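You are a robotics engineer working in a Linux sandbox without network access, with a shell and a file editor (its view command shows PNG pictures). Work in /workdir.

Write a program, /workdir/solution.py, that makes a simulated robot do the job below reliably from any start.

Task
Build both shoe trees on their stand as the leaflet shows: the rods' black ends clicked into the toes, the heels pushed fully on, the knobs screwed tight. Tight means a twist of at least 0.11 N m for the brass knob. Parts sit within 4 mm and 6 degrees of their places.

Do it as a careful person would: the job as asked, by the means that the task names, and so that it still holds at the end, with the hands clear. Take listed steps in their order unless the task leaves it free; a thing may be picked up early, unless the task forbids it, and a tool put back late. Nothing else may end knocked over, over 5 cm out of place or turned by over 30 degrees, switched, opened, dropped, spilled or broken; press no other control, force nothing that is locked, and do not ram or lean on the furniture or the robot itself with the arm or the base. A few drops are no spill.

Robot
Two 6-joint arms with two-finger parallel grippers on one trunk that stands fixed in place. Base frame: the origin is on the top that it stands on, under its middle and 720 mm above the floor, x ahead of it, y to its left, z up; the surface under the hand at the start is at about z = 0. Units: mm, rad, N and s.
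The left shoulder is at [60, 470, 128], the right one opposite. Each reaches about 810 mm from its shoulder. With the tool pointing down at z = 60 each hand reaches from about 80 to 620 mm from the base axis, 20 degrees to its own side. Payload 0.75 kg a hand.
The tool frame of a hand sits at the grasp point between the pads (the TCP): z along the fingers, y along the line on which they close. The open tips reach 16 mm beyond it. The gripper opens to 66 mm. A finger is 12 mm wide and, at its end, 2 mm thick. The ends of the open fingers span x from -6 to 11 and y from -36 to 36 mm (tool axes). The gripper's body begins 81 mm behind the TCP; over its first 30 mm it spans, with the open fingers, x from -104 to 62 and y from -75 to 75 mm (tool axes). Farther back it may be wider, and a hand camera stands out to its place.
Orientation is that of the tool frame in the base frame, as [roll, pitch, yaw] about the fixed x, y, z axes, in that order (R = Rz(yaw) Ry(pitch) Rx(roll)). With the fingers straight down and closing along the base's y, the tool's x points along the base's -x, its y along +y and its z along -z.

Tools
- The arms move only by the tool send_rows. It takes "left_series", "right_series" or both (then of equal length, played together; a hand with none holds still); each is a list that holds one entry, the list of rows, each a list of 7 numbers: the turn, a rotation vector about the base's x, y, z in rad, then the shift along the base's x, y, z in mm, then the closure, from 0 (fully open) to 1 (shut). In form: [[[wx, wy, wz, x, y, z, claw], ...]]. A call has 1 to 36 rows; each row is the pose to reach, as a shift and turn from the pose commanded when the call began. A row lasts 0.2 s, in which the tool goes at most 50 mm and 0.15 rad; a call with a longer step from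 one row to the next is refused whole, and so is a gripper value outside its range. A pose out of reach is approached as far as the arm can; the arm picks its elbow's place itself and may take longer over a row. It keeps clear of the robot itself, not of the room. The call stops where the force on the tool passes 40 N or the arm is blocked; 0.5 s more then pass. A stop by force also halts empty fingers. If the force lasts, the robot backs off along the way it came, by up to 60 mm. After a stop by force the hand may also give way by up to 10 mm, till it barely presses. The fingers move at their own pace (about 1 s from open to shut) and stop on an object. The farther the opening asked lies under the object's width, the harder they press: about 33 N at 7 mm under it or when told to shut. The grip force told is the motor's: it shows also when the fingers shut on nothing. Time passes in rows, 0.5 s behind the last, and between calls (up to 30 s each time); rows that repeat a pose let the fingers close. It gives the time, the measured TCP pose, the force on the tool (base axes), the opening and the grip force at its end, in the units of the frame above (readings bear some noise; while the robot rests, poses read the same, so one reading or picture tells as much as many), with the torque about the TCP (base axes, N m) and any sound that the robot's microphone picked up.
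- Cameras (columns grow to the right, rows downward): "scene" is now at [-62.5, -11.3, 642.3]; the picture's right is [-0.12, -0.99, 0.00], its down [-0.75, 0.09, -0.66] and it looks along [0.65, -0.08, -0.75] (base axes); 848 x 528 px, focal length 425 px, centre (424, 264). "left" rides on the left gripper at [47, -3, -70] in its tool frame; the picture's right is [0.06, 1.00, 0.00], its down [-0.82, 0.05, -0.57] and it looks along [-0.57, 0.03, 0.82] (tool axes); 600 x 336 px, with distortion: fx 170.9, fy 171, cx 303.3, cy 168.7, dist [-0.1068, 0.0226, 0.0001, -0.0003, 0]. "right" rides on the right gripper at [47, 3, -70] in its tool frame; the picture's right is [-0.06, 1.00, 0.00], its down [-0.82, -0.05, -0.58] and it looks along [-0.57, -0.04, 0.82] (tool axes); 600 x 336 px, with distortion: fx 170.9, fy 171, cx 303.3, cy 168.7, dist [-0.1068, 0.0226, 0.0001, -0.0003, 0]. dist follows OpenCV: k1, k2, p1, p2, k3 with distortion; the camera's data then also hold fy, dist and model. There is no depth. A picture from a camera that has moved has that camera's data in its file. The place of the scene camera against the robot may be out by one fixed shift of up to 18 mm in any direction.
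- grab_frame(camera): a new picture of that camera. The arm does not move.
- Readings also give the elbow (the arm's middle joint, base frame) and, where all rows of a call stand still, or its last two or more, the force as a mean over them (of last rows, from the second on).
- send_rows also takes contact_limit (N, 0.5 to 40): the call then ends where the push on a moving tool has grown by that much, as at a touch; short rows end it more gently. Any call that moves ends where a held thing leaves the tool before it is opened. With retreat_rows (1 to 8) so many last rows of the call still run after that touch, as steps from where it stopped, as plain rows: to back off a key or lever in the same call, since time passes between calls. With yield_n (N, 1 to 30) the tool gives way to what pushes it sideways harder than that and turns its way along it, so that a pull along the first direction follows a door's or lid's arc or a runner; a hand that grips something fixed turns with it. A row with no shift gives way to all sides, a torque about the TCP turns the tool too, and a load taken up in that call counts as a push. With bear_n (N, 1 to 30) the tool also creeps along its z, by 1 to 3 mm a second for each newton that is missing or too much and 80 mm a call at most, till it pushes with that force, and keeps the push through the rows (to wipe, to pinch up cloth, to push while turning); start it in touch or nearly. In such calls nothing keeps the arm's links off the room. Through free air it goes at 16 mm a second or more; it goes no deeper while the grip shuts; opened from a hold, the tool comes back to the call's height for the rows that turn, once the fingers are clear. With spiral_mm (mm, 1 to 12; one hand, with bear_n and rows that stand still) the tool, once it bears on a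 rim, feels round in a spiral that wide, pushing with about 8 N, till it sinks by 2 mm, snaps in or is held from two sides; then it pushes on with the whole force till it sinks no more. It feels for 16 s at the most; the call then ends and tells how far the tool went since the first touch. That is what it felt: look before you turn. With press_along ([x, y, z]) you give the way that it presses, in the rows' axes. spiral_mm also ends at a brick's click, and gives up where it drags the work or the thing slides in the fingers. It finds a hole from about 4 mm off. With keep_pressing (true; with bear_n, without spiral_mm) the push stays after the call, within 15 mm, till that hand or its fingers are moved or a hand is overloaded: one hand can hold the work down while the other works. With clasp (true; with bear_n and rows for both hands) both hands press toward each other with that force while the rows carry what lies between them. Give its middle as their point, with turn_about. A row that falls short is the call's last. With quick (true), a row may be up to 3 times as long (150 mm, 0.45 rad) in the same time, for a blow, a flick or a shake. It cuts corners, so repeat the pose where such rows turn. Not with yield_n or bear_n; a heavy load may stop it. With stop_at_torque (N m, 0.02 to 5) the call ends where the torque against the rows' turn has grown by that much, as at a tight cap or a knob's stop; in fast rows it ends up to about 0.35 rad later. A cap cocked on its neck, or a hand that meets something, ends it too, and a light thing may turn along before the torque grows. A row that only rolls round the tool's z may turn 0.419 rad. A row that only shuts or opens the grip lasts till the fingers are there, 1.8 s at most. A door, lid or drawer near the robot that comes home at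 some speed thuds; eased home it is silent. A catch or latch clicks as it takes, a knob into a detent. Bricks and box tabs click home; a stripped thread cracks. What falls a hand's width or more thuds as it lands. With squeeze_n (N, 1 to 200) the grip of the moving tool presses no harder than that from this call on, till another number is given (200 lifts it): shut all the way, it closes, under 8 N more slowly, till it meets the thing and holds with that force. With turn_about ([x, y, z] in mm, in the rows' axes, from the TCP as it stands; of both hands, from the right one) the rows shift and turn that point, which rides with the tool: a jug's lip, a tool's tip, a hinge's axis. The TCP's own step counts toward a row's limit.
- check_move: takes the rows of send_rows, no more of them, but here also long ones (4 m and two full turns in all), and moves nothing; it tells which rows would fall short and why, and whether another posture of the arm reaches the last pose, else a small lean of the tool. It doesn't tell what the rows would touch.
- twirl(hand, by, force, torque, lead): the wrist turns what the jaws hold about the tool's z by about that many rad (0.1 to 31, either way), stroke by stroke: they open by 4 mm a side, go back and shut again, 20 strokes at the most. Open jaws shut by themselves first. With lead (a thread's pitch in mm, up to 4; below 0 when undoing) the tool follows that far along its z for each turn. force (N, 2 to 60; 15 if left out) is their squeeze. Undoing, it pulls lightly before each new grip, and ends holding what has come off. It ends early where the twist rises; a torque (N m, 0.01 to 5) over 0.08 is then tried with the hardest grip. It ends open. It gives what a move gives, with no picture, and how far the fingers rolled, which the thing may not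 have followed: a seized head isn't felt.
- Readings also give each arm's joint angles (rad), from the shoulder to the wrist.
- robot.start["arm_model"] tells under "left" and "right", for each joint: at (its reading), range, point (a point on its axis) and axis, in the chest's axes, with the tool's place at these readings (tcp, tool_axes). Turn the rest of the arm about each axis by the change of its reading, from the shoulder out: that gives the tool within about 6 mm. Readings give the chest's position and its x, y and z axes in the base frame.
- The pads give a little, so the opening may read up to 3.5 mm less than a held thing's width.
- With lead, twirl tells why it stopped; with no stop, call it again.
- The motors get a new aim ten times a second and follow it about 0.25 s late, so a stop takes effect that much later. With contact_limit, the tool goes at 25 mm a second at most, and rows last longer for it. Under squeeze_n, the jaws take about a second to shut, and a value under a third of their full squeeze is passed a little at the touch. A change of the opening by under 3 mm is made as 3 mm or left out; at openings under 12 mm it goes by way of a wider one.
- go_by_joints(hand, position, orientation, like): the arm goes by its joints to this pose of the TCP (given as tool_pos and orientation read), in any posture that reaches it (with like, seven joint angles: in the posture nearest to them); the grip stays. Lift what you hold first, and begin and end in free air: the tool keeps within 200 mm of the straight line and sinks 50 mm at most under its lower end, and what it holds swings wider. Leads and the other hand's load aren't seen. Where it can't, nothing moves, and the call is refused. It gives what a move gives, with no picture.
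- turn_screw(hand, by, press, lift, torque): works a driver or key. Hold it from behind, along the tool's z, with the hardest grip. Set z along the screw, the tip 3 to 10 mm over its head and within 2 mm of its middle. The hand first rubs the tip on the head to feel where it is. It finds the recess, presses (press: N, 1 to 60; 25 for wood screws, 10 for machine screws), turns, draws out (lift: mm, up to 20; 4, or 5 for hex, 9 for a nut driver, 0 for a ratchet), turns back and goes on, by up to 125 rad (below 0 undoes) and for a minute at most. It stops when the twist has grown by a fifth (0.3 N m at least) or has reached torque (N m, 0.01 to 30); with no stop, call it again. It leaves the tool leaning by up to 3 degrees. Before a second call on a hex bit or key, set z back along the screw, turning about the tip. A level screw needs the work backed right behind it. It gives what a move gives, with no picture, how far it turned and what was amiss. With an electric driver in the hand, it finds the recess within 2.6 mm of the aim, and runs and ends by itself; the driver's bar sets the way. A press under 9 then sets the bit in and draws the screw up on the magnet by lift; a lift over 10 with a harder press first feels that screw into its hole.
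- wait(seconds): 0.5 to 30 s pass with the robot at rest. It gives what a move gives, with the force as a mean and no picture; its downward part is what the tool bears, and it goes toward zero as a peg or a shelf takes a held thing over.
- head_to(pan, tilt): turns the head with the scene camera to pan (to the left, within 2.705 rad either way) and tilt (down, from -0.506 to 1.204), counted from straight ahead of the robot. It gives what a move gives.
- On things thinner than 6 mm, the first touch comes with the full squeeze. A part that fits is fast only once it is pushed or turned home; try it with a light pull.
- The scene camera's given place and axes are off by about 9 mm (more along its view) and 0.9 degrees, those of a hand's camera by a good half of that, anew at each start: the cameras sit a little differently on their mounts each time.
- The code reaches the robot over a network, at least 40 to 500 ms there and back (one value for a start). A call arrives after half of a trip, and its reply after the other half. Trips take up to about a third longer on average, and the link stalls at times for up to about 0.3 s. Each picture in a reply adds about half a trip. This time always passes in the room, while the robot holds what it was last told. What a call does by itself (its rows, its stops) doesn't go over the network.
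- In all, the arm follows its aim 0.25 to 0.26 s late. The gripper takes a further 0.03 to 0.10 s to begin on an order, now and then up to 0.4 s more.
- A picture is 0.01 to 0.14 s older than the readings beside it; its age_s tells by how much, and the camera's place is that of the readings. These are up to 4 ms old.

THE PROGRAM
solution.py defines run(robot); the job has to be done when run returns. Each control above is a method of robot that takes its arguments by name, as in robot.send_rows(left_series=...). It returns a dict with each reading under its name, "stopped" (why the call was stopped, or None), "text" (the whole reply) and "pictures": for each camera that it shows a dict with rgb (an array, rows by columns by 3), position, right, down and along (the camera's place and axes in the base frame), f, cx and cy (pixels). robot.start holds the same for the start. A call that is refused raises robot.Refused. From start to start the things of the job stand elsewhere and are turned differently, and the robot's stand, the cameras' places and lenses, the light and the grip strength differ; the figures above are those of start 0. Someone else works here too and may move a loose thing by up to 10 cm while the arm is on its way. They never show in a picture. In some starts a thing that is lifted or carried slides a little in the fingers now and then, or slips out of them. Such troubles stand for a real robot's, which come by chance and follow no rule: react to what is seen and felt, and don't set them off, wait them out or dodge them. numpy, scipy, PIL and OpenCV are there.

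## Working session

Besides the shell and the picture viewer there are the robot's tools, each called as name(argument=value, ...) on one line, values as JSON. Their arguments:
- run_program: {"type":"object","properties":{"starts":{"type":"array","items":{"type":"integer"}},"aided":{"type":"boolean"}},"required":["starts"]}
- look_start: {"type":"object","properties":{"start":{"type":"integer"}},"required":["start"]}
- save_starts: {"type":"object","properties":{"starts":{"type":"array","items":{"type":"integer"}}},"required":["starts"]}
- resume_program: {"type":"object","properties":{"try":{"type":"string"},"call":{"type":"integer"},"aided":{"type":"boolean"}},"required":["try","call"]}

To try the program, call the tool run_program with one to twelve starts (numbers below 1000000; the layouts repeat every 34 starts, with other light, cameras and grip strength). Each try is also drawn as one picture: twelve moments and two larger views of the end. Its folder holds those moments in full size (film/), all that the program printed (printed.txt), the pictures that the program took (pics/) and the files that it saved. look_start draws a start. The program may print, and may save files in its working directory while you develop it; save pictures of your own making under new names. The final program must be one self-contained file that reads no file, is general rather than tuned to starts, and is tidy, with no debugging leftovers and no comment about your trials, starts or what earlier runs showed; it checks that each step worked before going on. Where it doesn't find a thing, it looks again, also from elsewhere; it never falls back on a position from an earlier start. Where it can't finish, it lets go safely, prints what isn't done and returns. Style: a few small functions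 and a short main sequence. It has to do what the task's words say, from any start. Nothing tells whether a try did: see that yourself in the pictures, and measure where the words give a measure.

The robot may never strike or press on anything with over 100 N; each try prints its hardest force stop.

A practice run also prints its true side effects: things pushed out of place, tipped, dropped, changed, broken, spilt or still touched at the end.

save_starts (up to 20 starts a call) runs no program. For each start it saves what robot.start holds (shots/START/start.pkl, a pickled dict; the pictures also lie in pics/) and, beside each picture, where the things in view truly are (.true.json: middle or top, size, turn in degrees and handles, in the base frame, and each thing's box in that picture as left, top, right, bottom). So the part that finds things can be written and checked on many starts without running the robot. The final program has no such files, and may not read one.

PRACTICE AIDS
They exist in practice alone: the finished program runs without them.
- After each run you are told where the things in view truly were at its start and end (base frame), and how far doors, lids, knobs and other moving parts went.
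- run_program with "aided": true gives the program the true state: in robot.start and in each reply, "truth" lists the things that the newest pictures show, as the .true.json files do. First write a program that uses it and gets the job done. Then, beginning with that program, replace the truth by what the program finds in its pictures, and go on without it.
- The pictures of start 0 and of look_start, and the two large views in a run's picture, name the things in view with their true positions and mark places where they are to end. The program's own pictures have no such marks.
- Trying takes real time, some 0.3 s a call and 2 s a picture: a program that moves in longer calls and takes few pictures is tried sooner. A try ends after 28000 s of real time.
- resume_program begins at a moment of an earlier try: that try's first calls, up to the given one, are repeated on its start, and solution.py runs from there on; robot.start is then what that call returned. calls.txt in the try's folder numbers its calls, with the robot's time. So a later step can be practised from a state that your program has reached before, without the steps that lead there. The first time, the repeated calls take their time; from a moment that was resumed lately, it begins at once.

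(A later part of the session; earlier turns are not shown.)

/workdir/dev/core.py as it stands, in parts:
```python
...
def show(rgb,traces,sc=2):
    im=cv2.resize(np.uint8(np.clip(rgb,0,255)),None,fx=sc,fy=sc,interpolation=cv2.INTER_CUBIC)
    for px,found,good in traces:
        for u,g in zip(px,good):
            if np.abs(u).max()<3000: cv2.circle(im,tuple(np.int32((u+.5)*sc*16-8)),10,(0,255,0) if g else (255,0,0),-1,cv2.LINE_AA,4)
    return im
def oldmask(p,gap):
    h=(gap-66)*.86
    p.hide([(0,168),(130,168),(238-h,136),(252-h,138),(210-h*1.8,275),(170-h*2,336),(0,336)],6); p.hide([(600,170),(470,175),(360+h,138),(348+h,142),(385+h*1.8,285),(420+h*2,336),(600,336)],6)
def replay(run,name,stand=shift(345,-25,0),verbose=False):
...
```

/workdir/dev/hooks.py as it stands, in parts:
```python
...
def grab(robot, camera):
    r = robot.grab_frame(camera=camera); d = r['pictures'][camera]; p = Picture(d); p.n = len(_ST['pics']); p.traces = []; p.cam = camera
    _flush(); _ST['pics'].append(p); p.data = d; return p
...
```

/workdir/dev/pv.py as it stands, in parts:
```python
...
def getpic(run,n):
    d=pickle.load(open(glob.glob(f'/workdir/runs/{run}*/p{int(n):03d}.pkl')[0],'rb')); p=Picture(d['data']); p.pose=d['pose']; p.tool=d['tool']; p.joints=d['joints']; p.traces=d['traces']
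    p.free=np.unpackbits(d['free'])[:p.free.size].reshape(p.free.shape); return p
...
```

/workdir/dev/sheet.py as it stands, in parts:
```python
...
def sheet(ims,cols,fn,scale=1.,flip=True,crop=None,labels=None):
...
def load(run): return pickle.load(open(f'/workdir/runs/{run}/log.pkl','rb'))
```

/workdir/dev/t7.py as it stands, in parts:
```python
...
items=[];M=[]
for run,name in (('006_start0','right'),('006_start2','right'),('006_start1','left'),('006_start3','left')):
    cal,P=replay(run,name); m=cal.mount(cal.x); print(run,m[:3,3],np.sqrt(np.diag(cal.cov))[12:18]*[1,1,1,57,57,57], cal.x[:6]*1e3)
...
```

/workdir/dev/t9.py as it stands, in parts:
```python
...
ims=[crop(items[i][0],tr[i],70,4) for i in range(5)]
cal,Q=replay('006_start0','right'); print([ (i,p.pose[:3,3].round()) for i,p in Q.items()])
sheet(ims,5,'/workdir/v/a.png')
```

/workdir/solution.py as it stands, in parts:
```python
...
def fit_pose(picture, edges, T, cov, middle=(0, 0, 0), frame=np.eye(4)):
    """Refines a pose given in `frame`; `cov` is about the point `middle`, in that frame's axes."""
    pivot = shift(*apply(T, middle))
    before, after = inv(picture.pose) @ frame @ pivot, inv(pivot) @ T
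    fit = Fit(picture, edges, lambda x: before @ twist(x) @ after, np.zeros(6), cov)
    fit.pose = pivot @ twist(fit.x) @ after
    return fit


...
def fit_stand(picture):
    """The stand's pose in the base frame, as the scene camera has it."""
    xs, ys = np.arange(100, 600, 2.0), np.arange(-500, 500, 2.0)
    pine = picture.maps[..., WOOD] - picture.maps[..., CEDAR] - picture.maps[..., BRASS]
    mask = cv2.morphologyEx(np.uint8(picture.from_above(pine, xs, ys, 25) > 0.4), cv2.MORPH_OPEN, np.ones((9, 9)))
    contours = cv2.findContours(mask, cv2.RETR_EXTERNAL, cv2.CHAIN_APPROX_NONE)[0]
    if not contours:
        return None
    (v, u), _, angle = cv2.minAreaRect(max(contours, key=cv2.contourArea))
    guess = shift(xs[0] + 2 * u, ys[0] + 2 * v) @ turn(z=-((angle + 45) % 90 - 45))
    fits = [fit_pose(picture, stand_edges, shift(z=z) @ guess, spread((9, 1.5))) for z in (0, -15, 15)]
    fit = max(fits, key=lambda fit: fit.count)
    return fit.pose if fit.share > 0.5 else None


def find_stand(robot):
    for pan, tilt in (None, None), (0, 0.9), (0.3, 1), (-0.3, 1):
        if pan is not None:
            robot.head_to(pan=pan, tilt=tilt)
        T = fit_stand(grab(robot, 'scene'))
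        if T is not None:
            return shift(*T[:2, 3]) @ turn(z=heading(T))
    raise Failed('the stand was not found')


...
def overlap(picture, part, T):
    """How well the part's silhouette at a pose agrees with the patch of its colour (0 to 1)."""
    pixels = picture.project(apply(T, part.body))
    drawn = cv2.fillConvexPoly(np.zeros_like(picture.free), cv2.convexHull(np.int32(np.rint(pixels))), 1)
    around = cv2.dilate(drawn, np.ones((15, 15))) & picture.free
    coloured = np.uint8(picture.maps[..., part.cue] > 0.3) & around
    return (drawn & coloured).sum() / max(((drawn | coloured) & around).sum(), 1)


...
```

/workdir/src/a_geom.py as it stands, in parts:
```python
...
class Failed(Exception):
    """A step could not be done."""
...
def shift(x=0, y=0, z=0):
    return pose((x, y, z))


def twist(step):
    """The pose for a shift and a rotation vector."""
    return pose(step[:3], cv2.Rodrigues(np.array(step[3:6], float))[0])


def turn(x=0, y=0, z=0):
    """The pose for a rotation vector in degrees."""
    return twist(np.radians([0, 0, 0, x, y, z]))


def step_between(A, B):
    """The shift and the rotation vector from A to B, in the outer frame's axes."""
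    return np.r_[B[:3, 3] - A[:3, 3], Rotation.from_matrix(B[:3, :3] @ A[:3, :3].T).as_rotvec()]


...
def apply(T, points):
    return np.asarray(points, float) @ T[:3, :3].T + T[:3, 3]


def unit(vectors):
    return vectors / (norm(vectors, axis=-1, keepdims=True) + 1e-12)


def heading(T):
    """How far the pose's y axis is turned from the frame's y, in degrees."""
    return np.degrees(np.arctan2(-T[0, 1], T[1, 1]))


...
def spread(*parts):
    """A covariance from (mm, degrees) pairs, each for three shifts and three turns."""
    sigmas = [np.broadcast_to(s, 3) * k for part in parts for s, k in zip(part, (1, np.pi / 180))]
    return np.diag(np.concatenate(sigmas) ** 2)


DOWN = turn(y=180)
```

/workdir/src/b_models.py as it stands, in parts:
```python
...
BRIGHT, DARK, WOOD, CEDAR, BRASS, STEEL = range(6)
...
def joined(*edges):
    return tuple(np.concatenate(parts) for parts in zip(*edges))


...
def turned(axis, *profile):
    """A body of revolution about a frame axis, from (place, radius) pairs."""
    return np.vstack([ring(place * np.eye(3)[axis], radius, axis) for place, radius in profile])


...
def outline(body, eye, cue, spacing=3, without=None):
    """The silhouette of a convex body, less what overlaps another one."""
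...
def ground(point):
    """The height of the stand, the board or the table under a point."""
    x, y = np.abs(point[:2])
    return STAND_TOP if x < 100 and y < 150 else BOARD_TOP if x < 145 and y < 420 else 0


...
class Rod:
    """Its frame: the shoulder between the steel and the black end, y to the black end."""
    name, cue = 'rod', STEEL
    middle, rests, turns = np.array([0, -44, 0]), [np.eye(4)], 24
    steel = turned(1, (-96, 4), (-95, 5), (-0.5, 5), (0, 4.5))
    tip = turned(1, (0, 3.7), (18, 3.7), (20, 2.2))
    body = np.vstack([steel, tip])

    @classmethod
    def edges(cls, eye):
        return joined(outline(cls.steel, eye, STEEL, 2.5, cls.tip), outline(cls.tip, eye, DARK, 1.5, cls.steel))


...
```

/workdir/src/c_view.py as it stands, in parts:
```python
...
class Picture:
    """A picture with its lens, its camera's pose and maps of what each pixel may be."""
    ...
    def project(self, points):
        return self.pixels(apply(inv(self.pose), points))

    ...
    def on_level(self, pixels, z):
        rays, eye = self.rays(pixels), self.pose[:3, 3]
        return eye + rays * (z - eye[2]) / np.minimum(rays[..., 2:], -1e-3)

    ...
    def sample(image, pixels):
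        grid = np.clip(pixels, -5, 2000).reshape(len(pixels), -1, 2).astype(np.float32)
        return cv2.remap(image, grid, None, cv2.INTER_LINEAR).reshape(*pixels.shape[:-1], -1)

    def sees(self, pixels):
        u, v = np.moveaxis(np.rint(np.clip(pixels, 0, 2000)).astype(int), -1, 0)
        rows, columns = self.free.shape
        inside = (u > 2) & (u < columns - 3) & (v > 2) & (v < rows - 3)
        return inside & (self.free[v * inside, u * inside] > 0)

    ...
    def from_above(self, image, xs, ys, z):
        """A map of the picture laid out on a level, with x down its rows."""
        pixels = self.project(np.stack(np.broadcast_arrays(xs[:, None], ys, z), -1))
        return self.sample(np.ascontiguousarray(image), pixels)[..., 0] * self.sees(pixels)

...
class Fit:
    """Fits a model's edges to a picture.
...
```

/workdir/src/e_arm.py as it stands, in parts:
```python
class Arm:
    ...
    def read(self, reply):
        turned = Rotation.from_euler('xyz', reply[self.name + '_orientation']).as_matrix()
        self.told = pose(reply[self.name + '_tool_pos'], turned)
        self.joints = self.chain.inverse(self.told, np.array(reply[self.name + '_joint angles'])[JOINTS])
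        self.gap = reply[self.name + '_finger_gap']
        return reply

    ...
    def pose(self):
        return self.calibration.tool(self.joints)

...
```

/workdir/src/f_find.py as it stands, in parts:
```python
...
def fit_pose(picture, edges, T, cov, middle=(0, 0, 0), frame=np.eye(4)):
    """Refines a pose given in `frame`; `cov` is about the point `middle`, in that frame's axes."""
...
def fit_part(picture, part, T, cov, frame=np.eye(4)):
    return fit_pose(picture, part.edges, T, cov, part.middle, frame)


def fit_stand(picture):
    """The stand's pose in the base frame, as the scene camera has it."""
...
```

```bash
cd /workdir/dev; cat > t14.py <<'E'
from shape import *
from pv import getpic
def TT(k): return shift(57*k,257,9)@turn(z=5*k)@shift(0,-57.5,0)
ims=[]
for run,ns in (('008_start0',(3,4,5,6,7,19,20,21,28,29,30)),('008_start5',(17,18,19))):
    for n in ns:
        p=getpic(run,n); cov=spread((1.5,.5))
        if n>7: p.free[cv2.dilate(p.maps[...,CEDAR],np.ones((5,5)))>.7]=0
        f=fit_pose(p,stand_edges,np.eye(4),cov,p.pose[:3,3]); print(n,p.pose[:3,3].round(),round(f.share,2),f.count,(f.x*[1,1,1,57,57,57]).round(2),np.sqrt(np.diag(f.cov)[:3]).round(1),end=' ')
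        if n in (19,20,4,6) and run[-1]=='0': ims.append(show(p.rgb,[f.trace]))
        p.free[:]=1; oldmask(p,66)
        for k in (-1,1):
            g=fit_part(p,Toe,TT(k),spread(((2,2,.7),(.4,.4,2.5))))
            print((step_between(TT(k),g.pose)[:3]).round(1) if g.share>.7 else '-',end=' ')
        print()
sheet(ims,2,'/workdir/v/a.png',flip=False,scale=.8)
E
python t14.py
```

```text
3 [-74. 157. 332.] 0.85 293 [-1.04  4.67  0.65 -0.89  2.1  -0.15] [1.1 0.9 0.6] - - 
4 [-106.  165.  214.] 0.98 305 [ 0.92  0.3   0.36 -0.1   0.16  0.67] [0.5 0.3 0.5] [-0.5  0.7  0.9] [0.  2.4 0.1] 
5 [-52. 153. 214.] 0.97 321 [ 0.44  0.02  0.04 -0.16 -0.06 -0.12] [0.6 0.3 0.4] - [-0.8 -0.6  0. ] 
6 [ -4. 239. 210.] 0.94 332 [ 0.41 -0.01  0.22 -0.03 -0.   -0.04] [0.7 0.3 0.4] [-0.1 -0.1  0.3] [ 0.2 -0.1  0.5] 
7 [ 14.  94. 249.] 0.94 275 [ 0.17 -0.29 -0.08 -0.05 -0.12 -0.  ] [0.7 0.3 0.2] [1.5 0.1 0.4] [0.4 0.1 0.6] 
19 [-22. 302. 194.] 0.94 143 [-0.37  0.12  0.2   0.12 -0.03 -0.03] [0.6 0.4 0.2] [-0.   1.1  1. ] [-1.   0.9  0.9] 
20 [ 50. 307. 143.] 0.91 265 [ 0.07  0.47  0.45 -0.02  0.   -0.11] [0.6 0.8 0.4] [0.5 1.3 1.1] [-0.3  2.4  1.9] 
21 [ 53. 298. 114.] 0.89 247 [ 0.36  0.28 -0.25 -0.02 -0.1  -0.15] [0.5 1.  0.6] [-0.7 -0.5  0.2] [-0.   3.2  1.3] 
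28 [-125.  318.  198.] 0.89 168 [-0.29  0.95  0.41 -0.06 -0.   -0.11] [0.5 0.4 0.4] [-1.5  1.   1.2] - 
29 [-57. 311. 142.] 0.89 221 [-0.13  0.11  0.17  0.   -0.16 -0.04] [0.6 0.8 0.4] [0.2 2.  1.4] - 
30 [-58. 298. 113.] 0.88 204 [-0.49  0.27  0.17 -0.06 -0.2   0.02] [0.6 0.8 0.3] [-0.   2.8  1.5] - 
17 [-32. 289. 193.] 0.95 161 [-0.36 -0.46  0.32  0.15 -0.03 -0.03] [0.5 0.4 0.2] [-0.4  0.6  0.8] [-1.2  0.5  1.2] 
18 [ 55. 303. 132.] 0.88 251 [ 0.49  0.31  0.05 -0.01  0.12 -0.14] [0.6 0.8 0.4] [0.4 0.3 0.8] [-0.3  2.4  1.5] 
19 [ 53. 295. 103.] 0.87 234 [ 0.36  0.54 -0.14 -0.04  0.06 -0.2 ] [0.6 1.  0.5] [-2.3 -1.7  0.2] [-0.6  3.1  1.2] 
```

View /workdir/v/a.png

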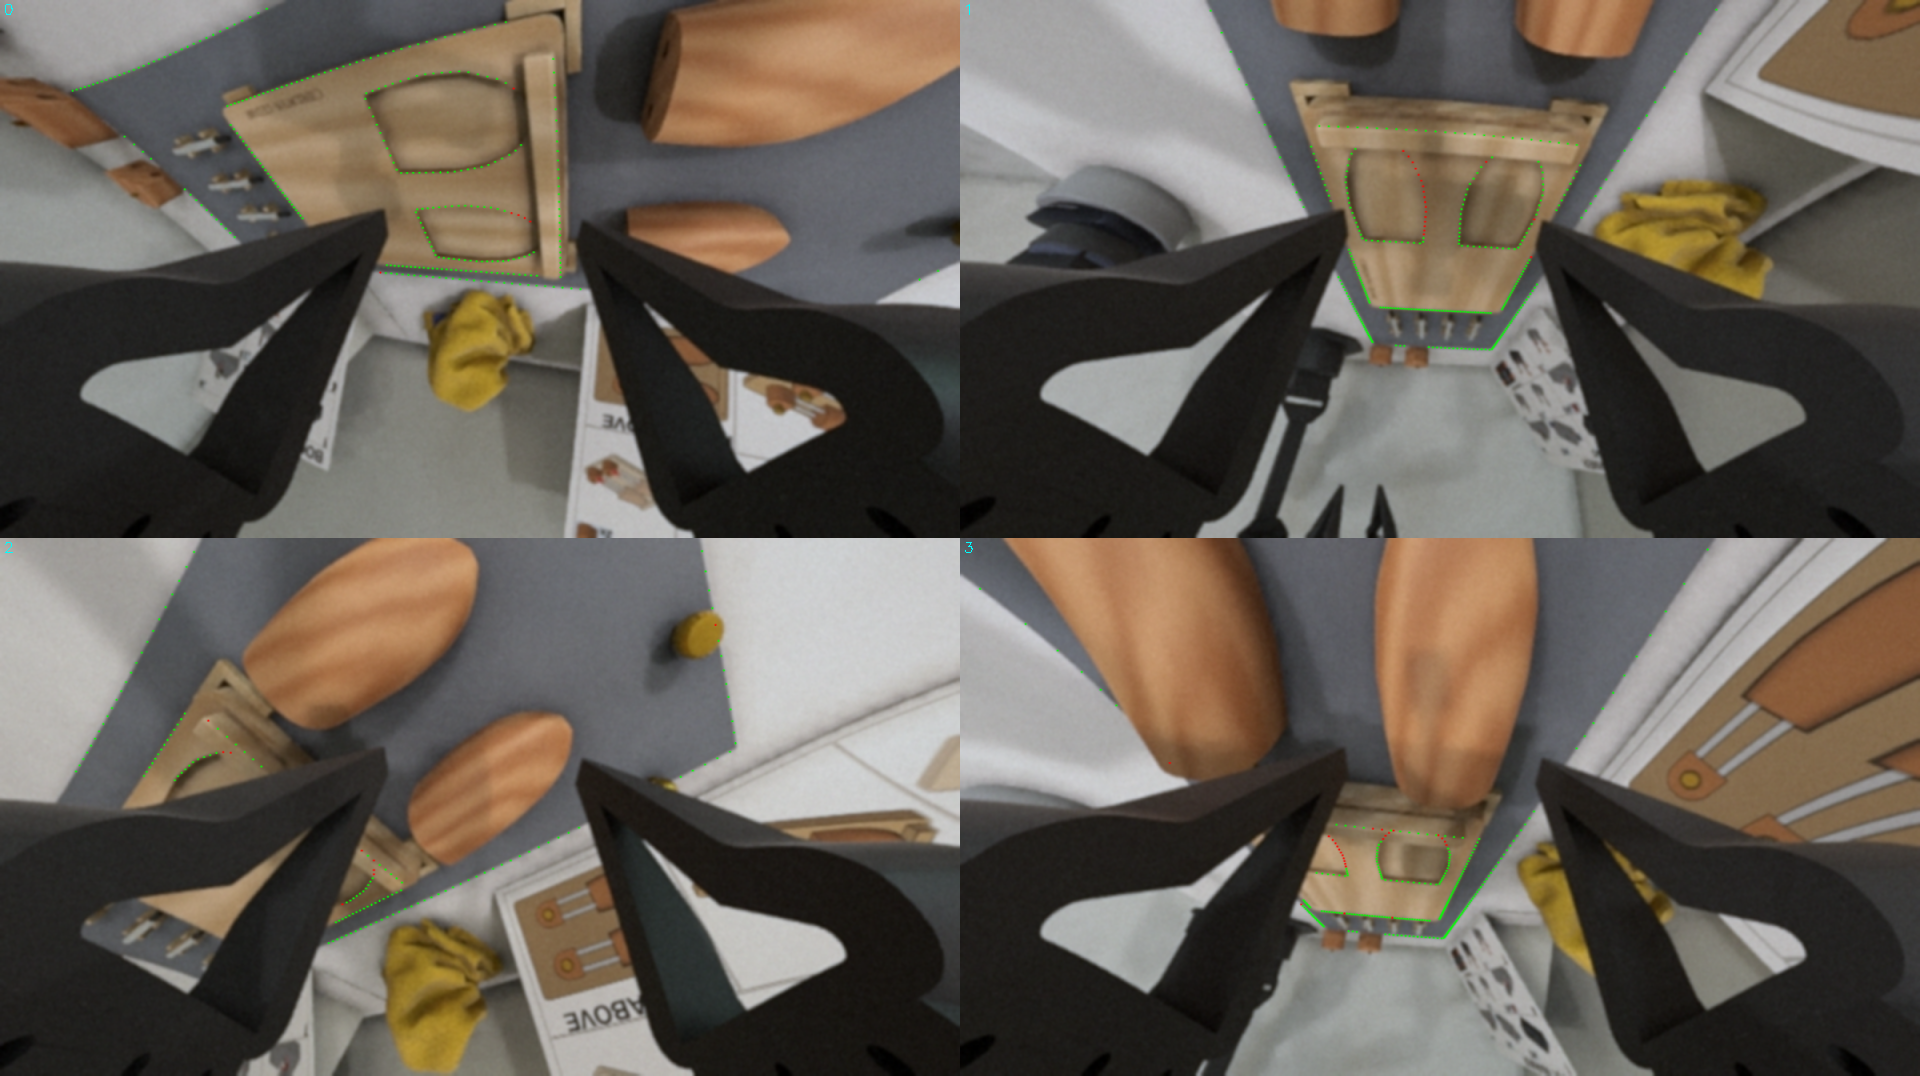

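```bash
cd /workdir/dev; cat > t15.py <<'E'
from shape import *
from pv import getpic
xs,ys=np.arange(-130,130,1.),np.arange(-330,-130,1.); ims=[]
def ortho(p,z=23): return np.dstack([p.from_above(p.rgb[...,k],xs,ys,z) for k in range(3)])
for n in (0,1,2,5,9,13,21):
    s=pickle.load(open(f'/workdir/shots/{n}/start.pkl','rb')); p=Picture(s['pictures']['scene']); p.pose=inv(fit_stand(p))@p.pose; ims.append(ortho(p))
for n in (8,9,10,13,17): ims.append(ortho(getpic('008_start0',n)))
sheet([np.uint8(np.clip(i,0,255)) for i in ims],6,'/workdir/v/a.png',flip=False,scale=1.5)
E
python t15.py
```

```text
(no output)
```

View /workdir/v/a.png

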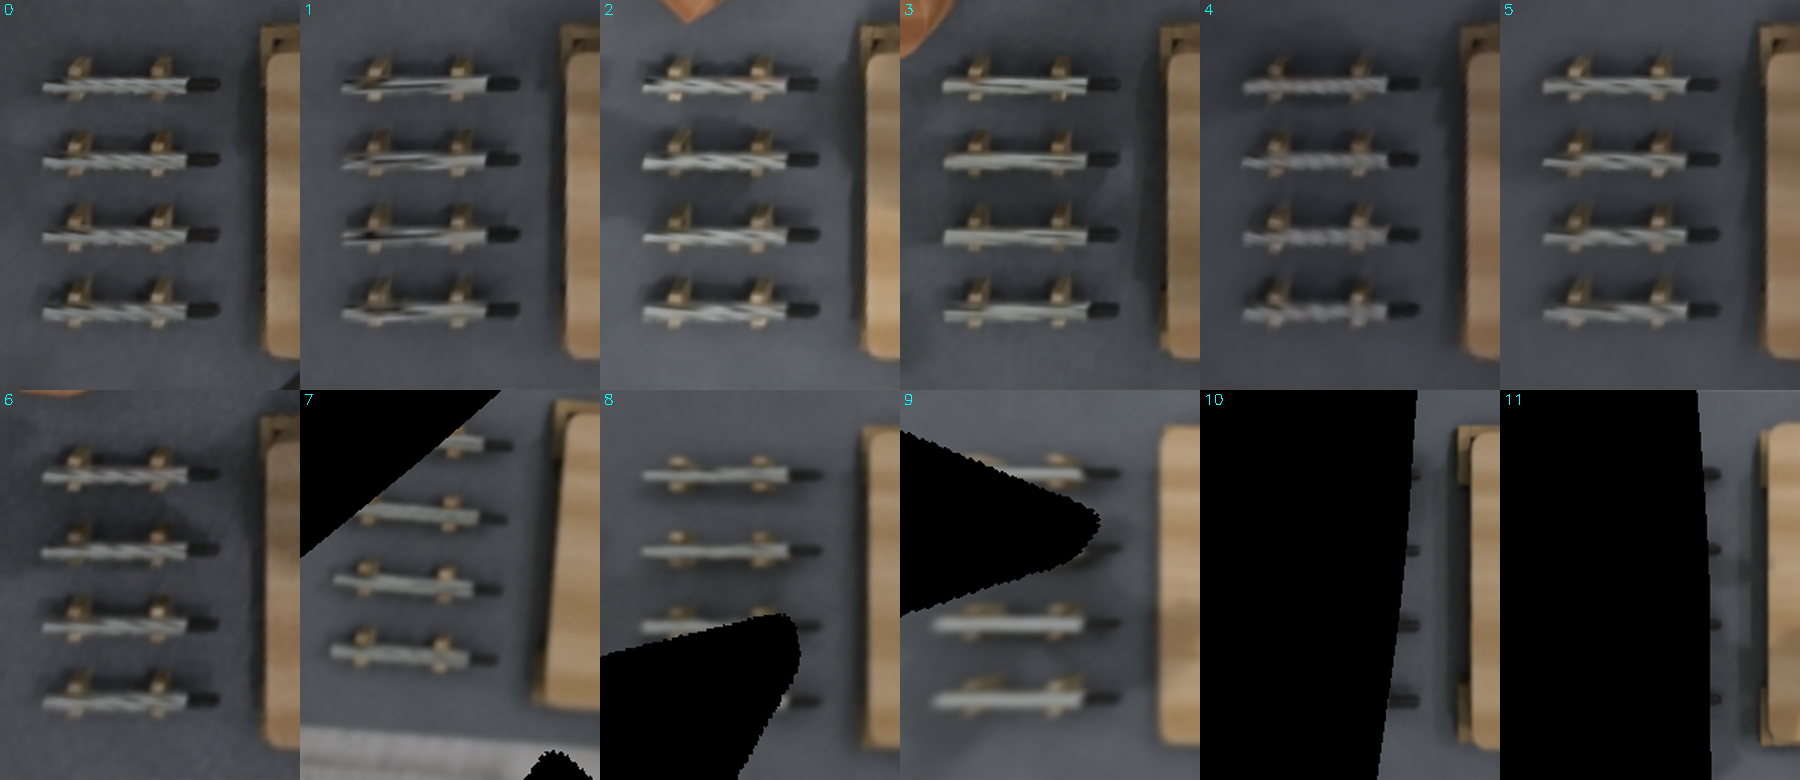

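```bash
cd /workdir; cat > src/f_find.py <<'E'


# ---------------------------------------------------------------- finding things

def fit_pose(picture, edges, T, cov, middle=(0, 0, 0), frame=np.eye(4)):
    """Refines a pose given in `frame`; `cov` is about the point `middle`, in that frame's axes."""
    pivot = shift(*apply(T, middle))
    before, after = inv(picture.pose) @ frame @ pivot, inv(pivot) @ T
    fit = Fit(picture, edges, lambda x: before @ twist(x) @ after, np.zeros(6), cov)
    fit.pose = pivot @ twist(fit.x) @ after
    return fit


def fit_part(picture, part, T, cov, frame=np.eye(4)):
    return fit_pose(picture, part.edges, T, cov, part.middle, frame)


def fit_stand(picture):
    """The stand's pose in the base frame, as the scene camera has it."""
    xs, ys = np.arange(100, 600, 2.0), np.arange(-500, 500, 2.0)
    pine = picture.maps[..., WOOD] - picture.maps[..., CEDAR] - picture.maps[..., BRASS]
    mask = cv2.morphologyEx(np.uint8(picture.from_above(pine, xs, ys, 25) > 0.4), cv2.MORPH_OPEN, np.ones((9, 9)))
    contours = cv2.findContours(mask, cv2.RETR_EXTERNAL, cv2.CHAIN_APPROX_NONE)[0]
    if not contours:
        return None
    (v, u), _, angle = cv2.minAreaRect(max(contours, key=cv2.contourArea))
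    guess = shift(xs[0] + 2 * u, ys[0] + 2 * v) @ turn(z=-((angle + 45) % 90 - 45))
    fits = [fit_pose(picture, stand_edges, shift(z=z) @ guess, spread((9, 1.5))) for z in (0, -15, 15)]
    fit = max(fits, key=lambda fit: fit.count)
    return fit.pose if fit.share > 0.5 else None


def find_stand(robot):
    for pan, tilt in (None, None), (0, 0.9), (0.3, 1), (-0.3, 1):
        if pan is not None:
            robot.head_to(pan=pan, tilt=tilt)
        T = fit_stand(grab(robot, 'scene'))
        if T is not None:
            return shift(*T[:2, 3]) @ turn(z=heading(T))
    raise Failed('the stand was not found')


def resting(part, rotation, spot):
    """The pose of a part that lies on the ground, turned so, with its middle over a spot."""
    T = pose(rotation=rotation[:3, :3]) @ shift(*-part.middle)
    return shift(spot[0], spot[1], ground(spot) - apply(T, part.body)[:, 2].min()) @ T


def spot_of(part, T):
    return apply(T, part.middle)


def on_table(point):
    return -290 < point[0] < 175 and abs(point[1]) < 600


def patches(picture, part):
    """Rough poses for the patches that have the part's colour and about its size."""
    mask = np.uint8(cv2.GaussianBlur(picture.maps[..., part.cue], (0, 0), 1) > 0.3) & picture.free
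    _, labels, stats, middles = cv2.connectedComponentsWithStats(mask)
    spots = []
    for k in np.flatnonzero(stats[:, cv2.CC_STAT_AREA] > 20)[1:]:
        spot = picture.on_level(middles[k], 25)
        spot = picture.on_level(middles[k], ground(spot) + part.middle[2])
        shape = cv2.convexHull(np.float32(picture.project(apply(resting(part, np.eye(4), spot), part.body))))
        size = stats[k, cv2.CC_STAT_AREA] / max(cv2.contourArea(shape), 1)
        if on_table(spot) and 0.3 < size < 1.5:
            spots.append(spot)
        elif on_table(spot) and 1.5 <= size < 3.5:
            pixels = np.float32(np.argwhere(labels == k)[:, ::-1])
            halves = cv2.kmeans(pixels, 2, None, (cv2.TERM_CRITERIA_MAX_ITER, 10, 0), 2, cv2.KMEANS_PP_CENTERS)[2]
            spots += list(picture.on_level(halves, spot[2]))
    return [shift(*spot - part.middle) for spot in spots]


def bars(picture):
    """Rough poses for the rods: dark spots from which a bar leads away."""
    xs, ys = np.arange(-290, 175, 2.0), np.arange(-600, 300, 2.0)
    light = picture.from_above(picture.maps[..., BRIGHT], xs, ys, 23)
    dark = cv2.GaussianBlur(light, (0, 0), 4) - cv2.GaussianBlur(light, (0, 0), 1.5)
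    peaks = (dark > 0.06) & (dark == cv2.dilate(dark, np.ones((5, 5)))) & (cv2.erode(light, np.ones((7, 7))) > 0)
    pattern = np.array([[(x * k, y, 0) for k in (-1, 0, 1)] for x, y in [(8, 0), (8, 18), *((11, y) for y in range(-18, -100, -10))]])
    turns = [turn(z=yaw) for yaw in range(0, 360, 3)]
    patterns, found = np.array([apply(T, pattern) for T in turns]), []
    features = np.ascontiguousarray(picture.maps[..., [BRIGHT, WOOD]])
    for row, column in np.argwhere(peaks):
        tip = np.array([xs[row], ys[column], 23])
        pixels = picture.project(patterns + tip)
        seen = picture.sample(features, pixels)
        left, middle, right = np.moveaxis(seen, 2, 0)
        standing_out = np.minimum(norm(middle - left, axis=2), norm(middle - right, axis=2)) * picture.sees(pixels).all(2)
        bar = np.sort(standing_out[:, 2:] * (1 - middle[:, 2:, 1]), axis=1)[:, 1:6].mean(1)
        around = np.c_[(left + right)[:, 0, 0] / 2, middle[:, 1, 0], np.median(middle[:, 2:, 0], axis=1) - 0.4]
        black = (around.min(1) - middle[:, 0, 0]) * (1 - middle[:, 0, 1])
        best = bar.argmax()
        if bar[best] > 0.2 and black[best] > 0.15:
            found.append((bar[best] * black[best], shift(*tip) @ turns[best] @ shift(y=-9)))
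    poses = []
    for _, T in sorted(found, key=lambda item: -item[0]):
        if all(norm(spot_of(Rod, T) - spot_of(Rod, other)) > 15 for other in poses):
            poses.append(T)
    return poses


def sightings(picture, part):
    return bars(picture) if part is Rod else patches(picture, part)


def overlap(picture, part, T):
    """How well the part's silhouette at a pose agrees with the patch of its colour (0 to 1)."""
    pixels = picture.project(apply(T, part.body))
    drawn = cv2.fillConvexPoly(np.zeros_like(picture.free), cv2.convexHull(np.int32(np.rint(pixels))), 1)
    around = cv2.dilate(drawn, np.ones((15, 15))) & picture.free
    coloured = np.uint8(picture.maps[..., part.cue] > 0.3) & around
    return (drawn & coloured).sum() / max(((drawn | coloured) & around).sum(), 1)


def guesses(picture, part, rough):
    """The poses worth fitting for a part that was sighted roughly."""
    spot = spot_of(part, rough)
    if part is Rod:
        pixel = picture.project(spot)
        return [shift(*picture.on_level(pixel, ground(spot) + z) - spot) @ rough for z in (5, 14)]
    poses = []
    for rest in part.rests:
        turns = [resting(part, turn(z=yaw) @ rest, spot) for yaw in range(0, 360, 20)]
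        poses += sorted(turns, key=lambda T: -overlap(picture, part, T))[:5]
    return poses


def recognise(picture, part, rough):
    """Fits a part that was sighted roughly, lying flat or else leaning. Gives the best fit, or None."""
    fits = []
    for guess in guesses(picture, part, rough):
        loose = fit_part(picture, part, guess, spread(((4, 4, 3), (5, 5, 8))))
        fits.append(fit_part(picture, part, loose.pose, spread((2, 3))))
        flat = shift(*spot_of(part, loose.pose)[:2] - spot_of(part, guess)[:2]) @ guess
        yaw = np.degrees(step_between(guess, loose.pose)[5])
        flat = about(spot_of(part, flat), turn(z=yaw)) @ flat
        fits.append(fit_part(picture, part, flat, FLAT))
        fits[-1].share += 0.04
    fit = max(fits, key=lambda fit: fit.share * (fit.count > 25))
    return fit if fit.share > 0.65 and fit.count > 25 else None
E
python - <<'E'
s=open('/workdir/src/a_geom.py').read()
s=s.replace('''def step_between''','''def about(point, T):
    """The motion T, done about a point."""
    return shift(*point) @ T @ inv(shift(*point))


def step_between''')
s=s.replace("DOWN = turn(y=180)","DOWN = turn(y=180)\nFLAT = spread(((2, 2, 0.25), (0.2, 0.2, 3)))")
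open('/workdir/src/a_geom.py','w').write(s)
E
cd dev; cat > t15.py <<'E'
from shape import *
from pv import getpic
import time
def rep(p):
    t=time.time(); B=bars(p); out=[]
    for T in B:
        d=min(norm(T[:2,3]-(x,-204)) for x in (-74,-24,26,76)); out.append(f'{d:.0f}/{heading(T):.0f}' if d<12 else f'X({T[0,3]:.0f},{T[1,3]:.0f})')
    return ' '.join(out)+f'  {time.time()-t:.1f}s',B
for n in range(0,34,2):
    s=pickle.load(open(f'/workdir/shots/{n}/start.pkl','rb')); p=Picture(s['pictures']['scene']); p.pose=inv(fit_stand(p))@p.pose; print(n,rep(p)[0])
ims=[]
for run in ('006_start0','006_start2'):
  cal,P=replay(run,'right')
  for i in (1,2,18,20,23,24):
    p=P[i]; t,B=rep(p); o=[]; tr=[]
    for T in B:
        f=recognise(p,Rod,T); o.append('-' if f is None else f'{f.share:.2f} {f.pose[:3,3].round(1)}'); tr+=[f.trace] if f else []
    print(i,t,*o)
    if i in (18,23): ims.append(show(p.rgb,tr,3)[:600,450:1350])
sheet(ims,2,'/workdir/v/a.png',flip=False)
E
python t15.py
```

```text
0 5/3 5/-0 5/3 5/3 X(150,-15) X(19,-281) X(-31,-281) X(-81,-281) X(-199,-387) X(-245,-341) X(22,-243) X(183,169) X(183,-143) X(-190,-468) X(160,-168) X(-110,105) X(-82,-243) X(118,-30) X(125,-16) X(-241,-573) X(-187,-589) X(-222,-574) X(-151,-317) X(-74,173) X(-222,-419) X(-33,-255)  0.9s
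2 3/3 3/3 3/3 5/3 X(-191,-466) X(-261,-335) X(-192,-402) X(-32,-245) X(-183,-596) X(178,-2) X(-229,-589) X(-110,105) X(22,-243) X(-152,-215) X(-154,-313) X(17,-255) X(-151,-115) X(182,94) X(-151,281)  0.8s
4 3/3 3/3 3/3 3/3 X(-183,-600) X(-196,-481) X(-231,-589) X(182,161) X(-261,-337) X(-298,-554) X(-151,-347) X(-84,-283) X(20,-241) X(-236,-402) X(67,-281) X(-151,-297) X(-32,-251)  0.5s
6 3/-0 5/3 3/3 X(-224,-553) X(-192,-413) 5/3 X(183,144) X(-268,-475) X(-259,-582) X(-243,-294) X(178,-2) X(-28,-259) X(-154,261) X(17,-255) X(-158,-383) X(-191,-350) X(-259,-441) X(-268,-558) X(-78,-259) X(-167,277) X(-151,-295) X(-70,-249) X(16,-221)  0.9s
8 3/3 3/3 3/3 3/3 X(-82,-245) X(182,167) X(-179,-594) X(-253,-592) X(-83,-255) X(-30,-257) X(-261,-337) X(-229,-578) X(-152,-395) X(-197,-585) X(-224,-506)  0.6s
10 5/-0 3/-0 5/3 3/3 X(-31,-281) X(183,-89) X(171,143) X(-179,-600) X(-199,-388) X(-235,-590) X(22,-243) X(-82,-243) X(-32,-243) X(178,-4) X(67,-257) X(-110,105) X(-153,-117) X(-33,-255) X(22,-259) X(-153,-339)  0.6s
12 3/3 3/-0 5/3 3/3 X(-193,-405) X(183,155) X(-261,-337) X(-250,-594) X(155,-43) X(140,-171) X(-82,-245) X(-202,-583) X(67,-257) X(-152,-229) X(-77,-400) X(165,-600) X(-226,-502) X(-187,-586) X(-34,-221) X(-110,105) X(-195,-443) X(-86,-255) X(-238,-567) X(17,-255) X(-152,-395) X(-151,289)  0.6s
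14 3/-0 3/-0 3/3 5/3 X(-243,-344) X(94,-558) X(-298,-552) X(19,-281) X(182,169) X(-176,-582) X(-153,-391) X(-34,-243) X(-76,175) X(-84,-243) X(-247,-580) X(-83,-257) X(116,-1) X(22,-259) X(134,11) X(-195,-568) X(-224,-413) X(-13,-225) X(-32,-253) X(-110,105)  0.8s
16 3/3 1/3 3/-0 3/3 X(19,-596) X(-259,-337) X(-193,-405) X(18,-221) X(175,134) X(-32,-255) X(-42,-228) X(-266,-600) X(58,-549) X(-183,-580) X(-231,-408)  0.7s
18 3/-0 3/-0 3/3 1/3 X(-261,-385) X(66,-221) X(182,163) X(-80,-241) X(-32,-245) X(22,-243) X(165,-600) X(-30,-259) X(-39,-407) X(-14,-227) X(-80,-257) X(-196,-517) X(51,173) X(-220,-473) X(65,-255)  0.7s
20 3/-0 3/-0 3/3 5/3 X(-199,-389) X(169,138) X(-259,-337) X(71,-509) X(29,-565) X(-32,-245) X(99,-504) X(29,-600) X(-196,-461) X(-197,-483) X(178,-2) X(-229,-411)  0.9s
22 X(-194,-403) 3/3 3/3 3/-0 3/3 X(-221,-609) X(-193,-465) X(-30,-257) X(-261,-337) X(-268,-529) X(-229,-600) X(183,163) X(178,-4) X(22,-243) X(-83,-255) X(-151,275) X(-270,-507)  0.6s
24 3/-0 3/3 3/3 3/3 X(165,-594) X(-245,-341) X(-83,-245) X(152,-155) X(-88,-273) X(-158,247) X(183,153) X(161,-26) X(-151,-191) X(-229,-411) X(-195,-451)  0.7s
26 1/-0 1/3 3/-0 1/3 X(154,-491) X(-201,-437) X(-12,-573) X(66,-221) X(-261,-387) X(-83,-257) X(39,-505) X(18,-221) X(160,173) X(-201,-593) X(162,21) X(105,-491) X(-34,-243) X(20,-257) X(66,-255) X(182,178) X(-151,-255) X(-196,-521) X(-151,-5) X(-243,-573) X(-151,237)  0.7s
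28 3/-0 3/-0 3/3 3/3 X(-32,-245) X(-202,-435) X(-261,-385) X(183,139) X(-203,-600) X(165,-596) X(-227,-463) X(22,-259) X(11,-407) X(-154,-305) X(22,-243) X(-153,-215) X(-231,-584)  0.7s
30 5/3 5/-0 3/3 3/3 X(-181,-598) X(-33,-281) X(183,147) X(-223,-572) X(-110,105) X(-196,-483) X(-33,-257) X(178,-2) X(-150,-395) X(-151,-313) X(180,-169) X(-76,173) X(-78,-243) X(67,-255)  0.8s
32 3/3 3/3 3/3 3/-0 X(-298,-554) X(-261,-335) X(183,130) X(16,-223) X(22,-259) X(-216,-567) X(-241,-587) X(-32,-245) X(167,128) X(178,-4) X(-195,-463) X(-174,-592) X(-195,-443) X(-153,-289) X(-33,-255)  0.6s
1 X(17,-281) X(178,150) X(-33,-281) X(34,-223)  0.2s - - - -
2 3/-3 3/3 X(70,-226) 3/-3 X(-66,-194) X(-53,-157) X(130,306)  0.3s 0.98 [  27.5 -202.9   14. ] 1.00 [ -24.9 -202.7   14. ] - 0.96 [  80.2 -202.7   14. ] - - -
18 X(55,-236) X(-80,-243) X(-74,-239) X(-107,99) X(-68,-261)  0.2s - - - - -
20 X(69,-277) X(66,-173) 2/-0 X(-51,-280) X(-19,-280) X(70,-243) X(76,-237)  0.2s - - 0.83 [  75.9 -209.2   22.1] - - - -
23 3/-3 3/-0 3/-0 5/-3 X(-65,-243) X(-65,-225) X(-33,-225) X(-37,-158)  0.2s 0.88 [ -76.7 -202.9   15.8] 0.97 [ -24.6 -202.1   14. ] 0.85 [  81.6 -202.5   14. ] 0.97 [  28.4 -202.4   14. ] - - - -
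24 X(17,-281) X(-32,-281) X(19,-223) X(-67,-280) X(178,150) X(-74,-297) X(-78,-284)  0.2s - - - - - 0.80 [ -74.6 -294.9   23. ] -
1 X(-31,-281) 1/-0 X(-24,-297) X(-72,-297) X(168,90) X(-66,-281) X(33,-243) X(-138,-295)  0.3s - 0.94 [  27.5 -201.3   14. ] 0.76 [ -24.5 -294.1   25.4] 0.73 [ -75.9 -293.8   13. ] 0.72 [169.8 116.1  14.1] - - -
2 3/-3 3/3 3/-3 X(-51,-158) X(-66,-194) X(178,106)  0.3s 1.04 [  27.1 -202.2   14. ] 0.95 [ -25.4 -202.4   14. ] 1.01 [  79.9 -202.3   14. ] - - -
18 X(-81,-279) X(-74,-249) X(-107,97) X(-37,-165)  0.2s - - - -
20 X(69,-279) X(28,-282) X(-19,-280) X(66,-175) X(-67,-273) X(162,63) X(82,-243) X(106,95)  0.2s 0.71 [  75.3 -286.   -23.9] - - - - - - -
23 3/-3 3/-3 5/-0 X(34,-279) X(-67,-225)  0.2s 0.95 [ -24.9 -202.    14. ] 0.91 [ -77.  -202.8   15.5] 1.00 [  80.9 -202.    14. ] - -
24 X(17,-281) X(-28,-284) X(64,-283) X(164,84) X(-74,-297) X(67,-259)  0.2s - - - 0.69 [166.7 113.4  15.1] 0.72 [ -75.2 -293.5   14. ] -
```

View /workdir/v/a.png

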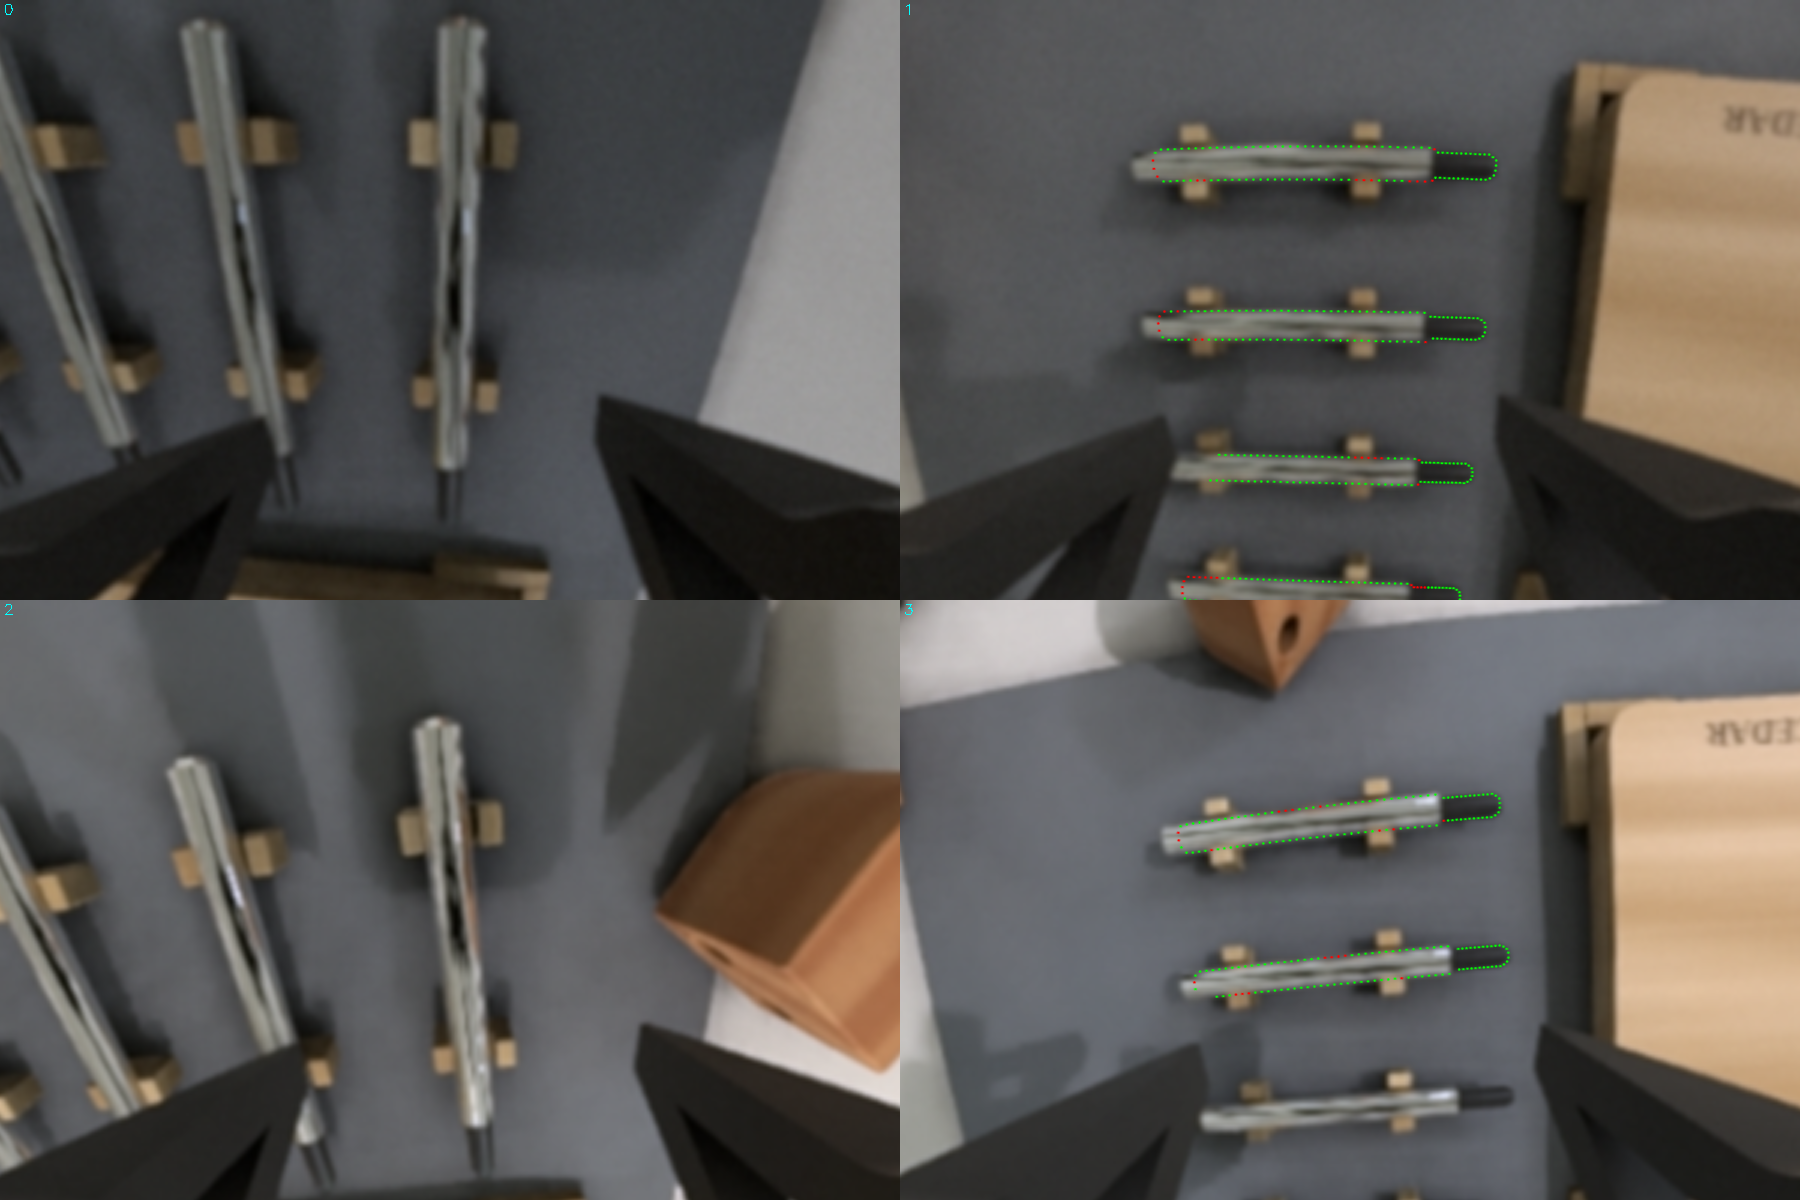

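```bash
cd /workdir; python - <<'E'
s=open('src/f_find.py').read()
a=s.index("def bars(picture)"); b=s.index("def sightings")
s=s[:a]+'''def rod_likeness(picture, poses):
    """How much the picture shows a bar with a black end at each of these poses."""
    places = [(8, 5), (8, 14), (8, 28), (11, -110), *((11, y) for y in range(-6, -95, -11))]
    pattern = np.array([[(side * x, y, 0, 1) for side in (-1, 0, 1)] for x, y in places])
    pixels = picture.project(np.einsum('nij,psj->npsi', poses[:, :3], pattern))
    left, middle, right = np.moveaxis(picture.sample(picture.maps[..., :WOOD + 1].copy(), pixels)[..., ::WOOD], 2, 0)
    steel = np.median(middle[:, 4:], axis=1, keepdims=True)
    way = unit(steel - np.median(np.concatenate([left[:, 4:], right[:, 4:]], 1), axis=1, keepdims=True))
    stands_out = np.minimum(((middle - left) * way).sum(2), ((middle - right) * way).sum(2))
    bar = np.sort((stands_out * picture.sees(pixels).all(2))[:, 4:], axis=1)[:, 1:7].mean(1)
    ends = ((steel - middle[:, 3:4]) * way).sum(2)[:, 0]
    around = np.c_[(left + right)[:, :2, 0].mean(1) / 2, middle[:, 2, 0], steel[:, 0, 0] - 0.7]
    black = around.min(1) - middle[:, :2, 0].max(1)
    return np.minimum(bar, 2 * ends).clip(0) * black.clip(0) * (1 - steel[:, 0, 1]) * (1 - middle[:, 0, 1])


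def bars(picture):
    """Rough poses for the rods: dark spots from which a bar leads away."""
    xs, ys = np.arange(-290, 175, 2.0), np.arange(-600, 300, 2.0)
    light = picture.from_above(picture.maps[..., BRIGHT], xs, ys, 23)
    dark = cv2.GaussianBlur(light, (0, 0), 4) - cv2.GaussianBlur(light, (0, 0), 1.5)
    peaks = (dark > 0.05) & (dark == cv2.dilate(dark, np.ones((5, 5)))) & (cv2.erode(light, np.ones((7, 7))) > 0)
    turns = np.array([turn(z=yaw) @ shift(y=y) for yaw in range(0, 360, 3) for y in (-6, -11)])
    found = []
    for row, column in np.argwhere(peaks):
        poses = shift(xs[row], ys[column], 23) @ turns
        scores = rod_likeness(picture, poses)
        found.append((scores.max(), poses[scores.argmax()]))
    rods = []
    for score, T in sorted(found, key=lambda item: -item[0]):
        apart = [np.abs(apply(inv(other), spot_of(Rod, T)) - Rod.middle)[:2] > (15, 90) for other in rods]
        if score > 0.05 and on_table(spot_of(Rod, T)) and all(map(any, apart)):
            rods.append(T); T[3,3]=1+score*1e-9
    return rods


'''+s[b:]
open('src/f_find.py','w').write(s)
s=open('src/b_models.py').read()
s=s.replace("steel = turned(1, (-96, 4), (-95, 5), (-0.5, 5), (0, 4.5))","steel = turned(1, (-96, 3.7), (-95, 4.6), (0, 4.6))")
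s=s.replace("        return joined(outline(cls.steel, eye, STEEL, 2.5, cls.tip), outline(cls.tip, eye, DARK, 1.5, cls.steel))","""        steel = outline(cls.steel, eye, STEEL, 0.7, cls.tip)
        keep = (steel[0][:, 1] < -94.9) | (np.arange(len(steel[0])) % 6 == 0)
        return joined([part[keep] for part in steel], outline(cls.tip, eye, DARK, 1.5, cls.steel))""")
open('src/b_models.py','w').write(s)
s=open('dev/t15.py').read()
s=s.replace("f'{d:.0f}/{heading(T):.0f}' if d<12 else f'X({T[0,3]:.0f},{T[1,3]:.0f})'","(f'' if d<12 else f'X({T[0,3]:.0f},{T[1,3]:.0f})')+f'{(T[3,3]-1)*1e9:.2f}'")
open('dev/t15.py','w').write(s)
E
cd dev; python t15.py
```

```text
0 0.00 0.00 0.00 0.00 X(-190,-589)0.00  6.0s
2 0.00 0.00 0.00 0.00 X(173,282)0.00  5.5s
4 0.00 0.00 0.00 0.00  4.3s
6 0.00 0.00 0.00 0.00  5.6s
8 0.00 0.00 0.00 0.00  4.6s
10 0.00 0.00 0.00 0.00  4.7s
12 0.00 0.00 0.00 0.00  4.1s
14 0.00 0.00 0.00 0.00  4.6s
16 0.00 0.00 0.00 0.00 X(22,-596)0.00  4.2s
18 0.00 0.00 0.00 0.00  4.3s
20 0.00 0.00 0.00 0.00  4.0s
22 0.00 0.00 0.00 0.00 X(-227,-599)0.00 X(-269,-531)0.00  5.0s
24 0.00 0.00 0.00 0.00  3.4s
26 0.00 0.00 0.00 0.00 X(-204,-593)0.00  4.5s
28 0.00 0.00 0.00 0.00  3.7s
30 0.00 0.00 0.00 0.00  4.2s
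32 0.00 0.00 0.00 0.00  5.2s
1   1.5s
2 0.00 0.00 0.00 0.00 X(53,-158)0.00 X(-53,-158)0.00  1.2s 1.02 [  27.5 -202.8   14. ] 1.01 [  76.2 -204.1   23. ] 1.01 [ -24.9 -202.8   14. ] 1.01 [ -77.6 -202.9   14. ] - -
18 X(53,-236)0.00  1.0s -
20   0.8s
23 0.00 0.00 0.00 0.00  0.7s 0.90 [ -74.6 -203.9   22.9] 0.96 [ -24.4 -203.8   23. ] 1.03 [  28.4 -202.3   14. ] 0.91 [  76.5 -204.1   23. ]
24 X(17,-247)0.00  0.6s -
1 0.00 0.00  1.2s 0.90 [ -24.1 -203.7   22.9] 0.98 [  26.  -203.5   22.9]
2 0.00 0.00 0.00 0.00 X(-51,-158)0.00  0.9s 1.03 [  27.2 -202.3   14. ] 1.03 [  79.9 -202.3   14. ] 1.01 [ -25.4 -202.5   14. ] 0.98 [ -77.9 -202.4   14. ] -
18 X(-80,-245)0.00  0.7s -
20 X(-78,-259)0.00  0.8s -
23 0.00 0.00 0.00  0.8s 0.96 [ -24.9 -201.5   13.9] 1.00 [ -74.7 -203.7   22.9] 0.97 [  76.3 -203.5   22.9]
24 X(63,-247)0.00  0.8s -
```

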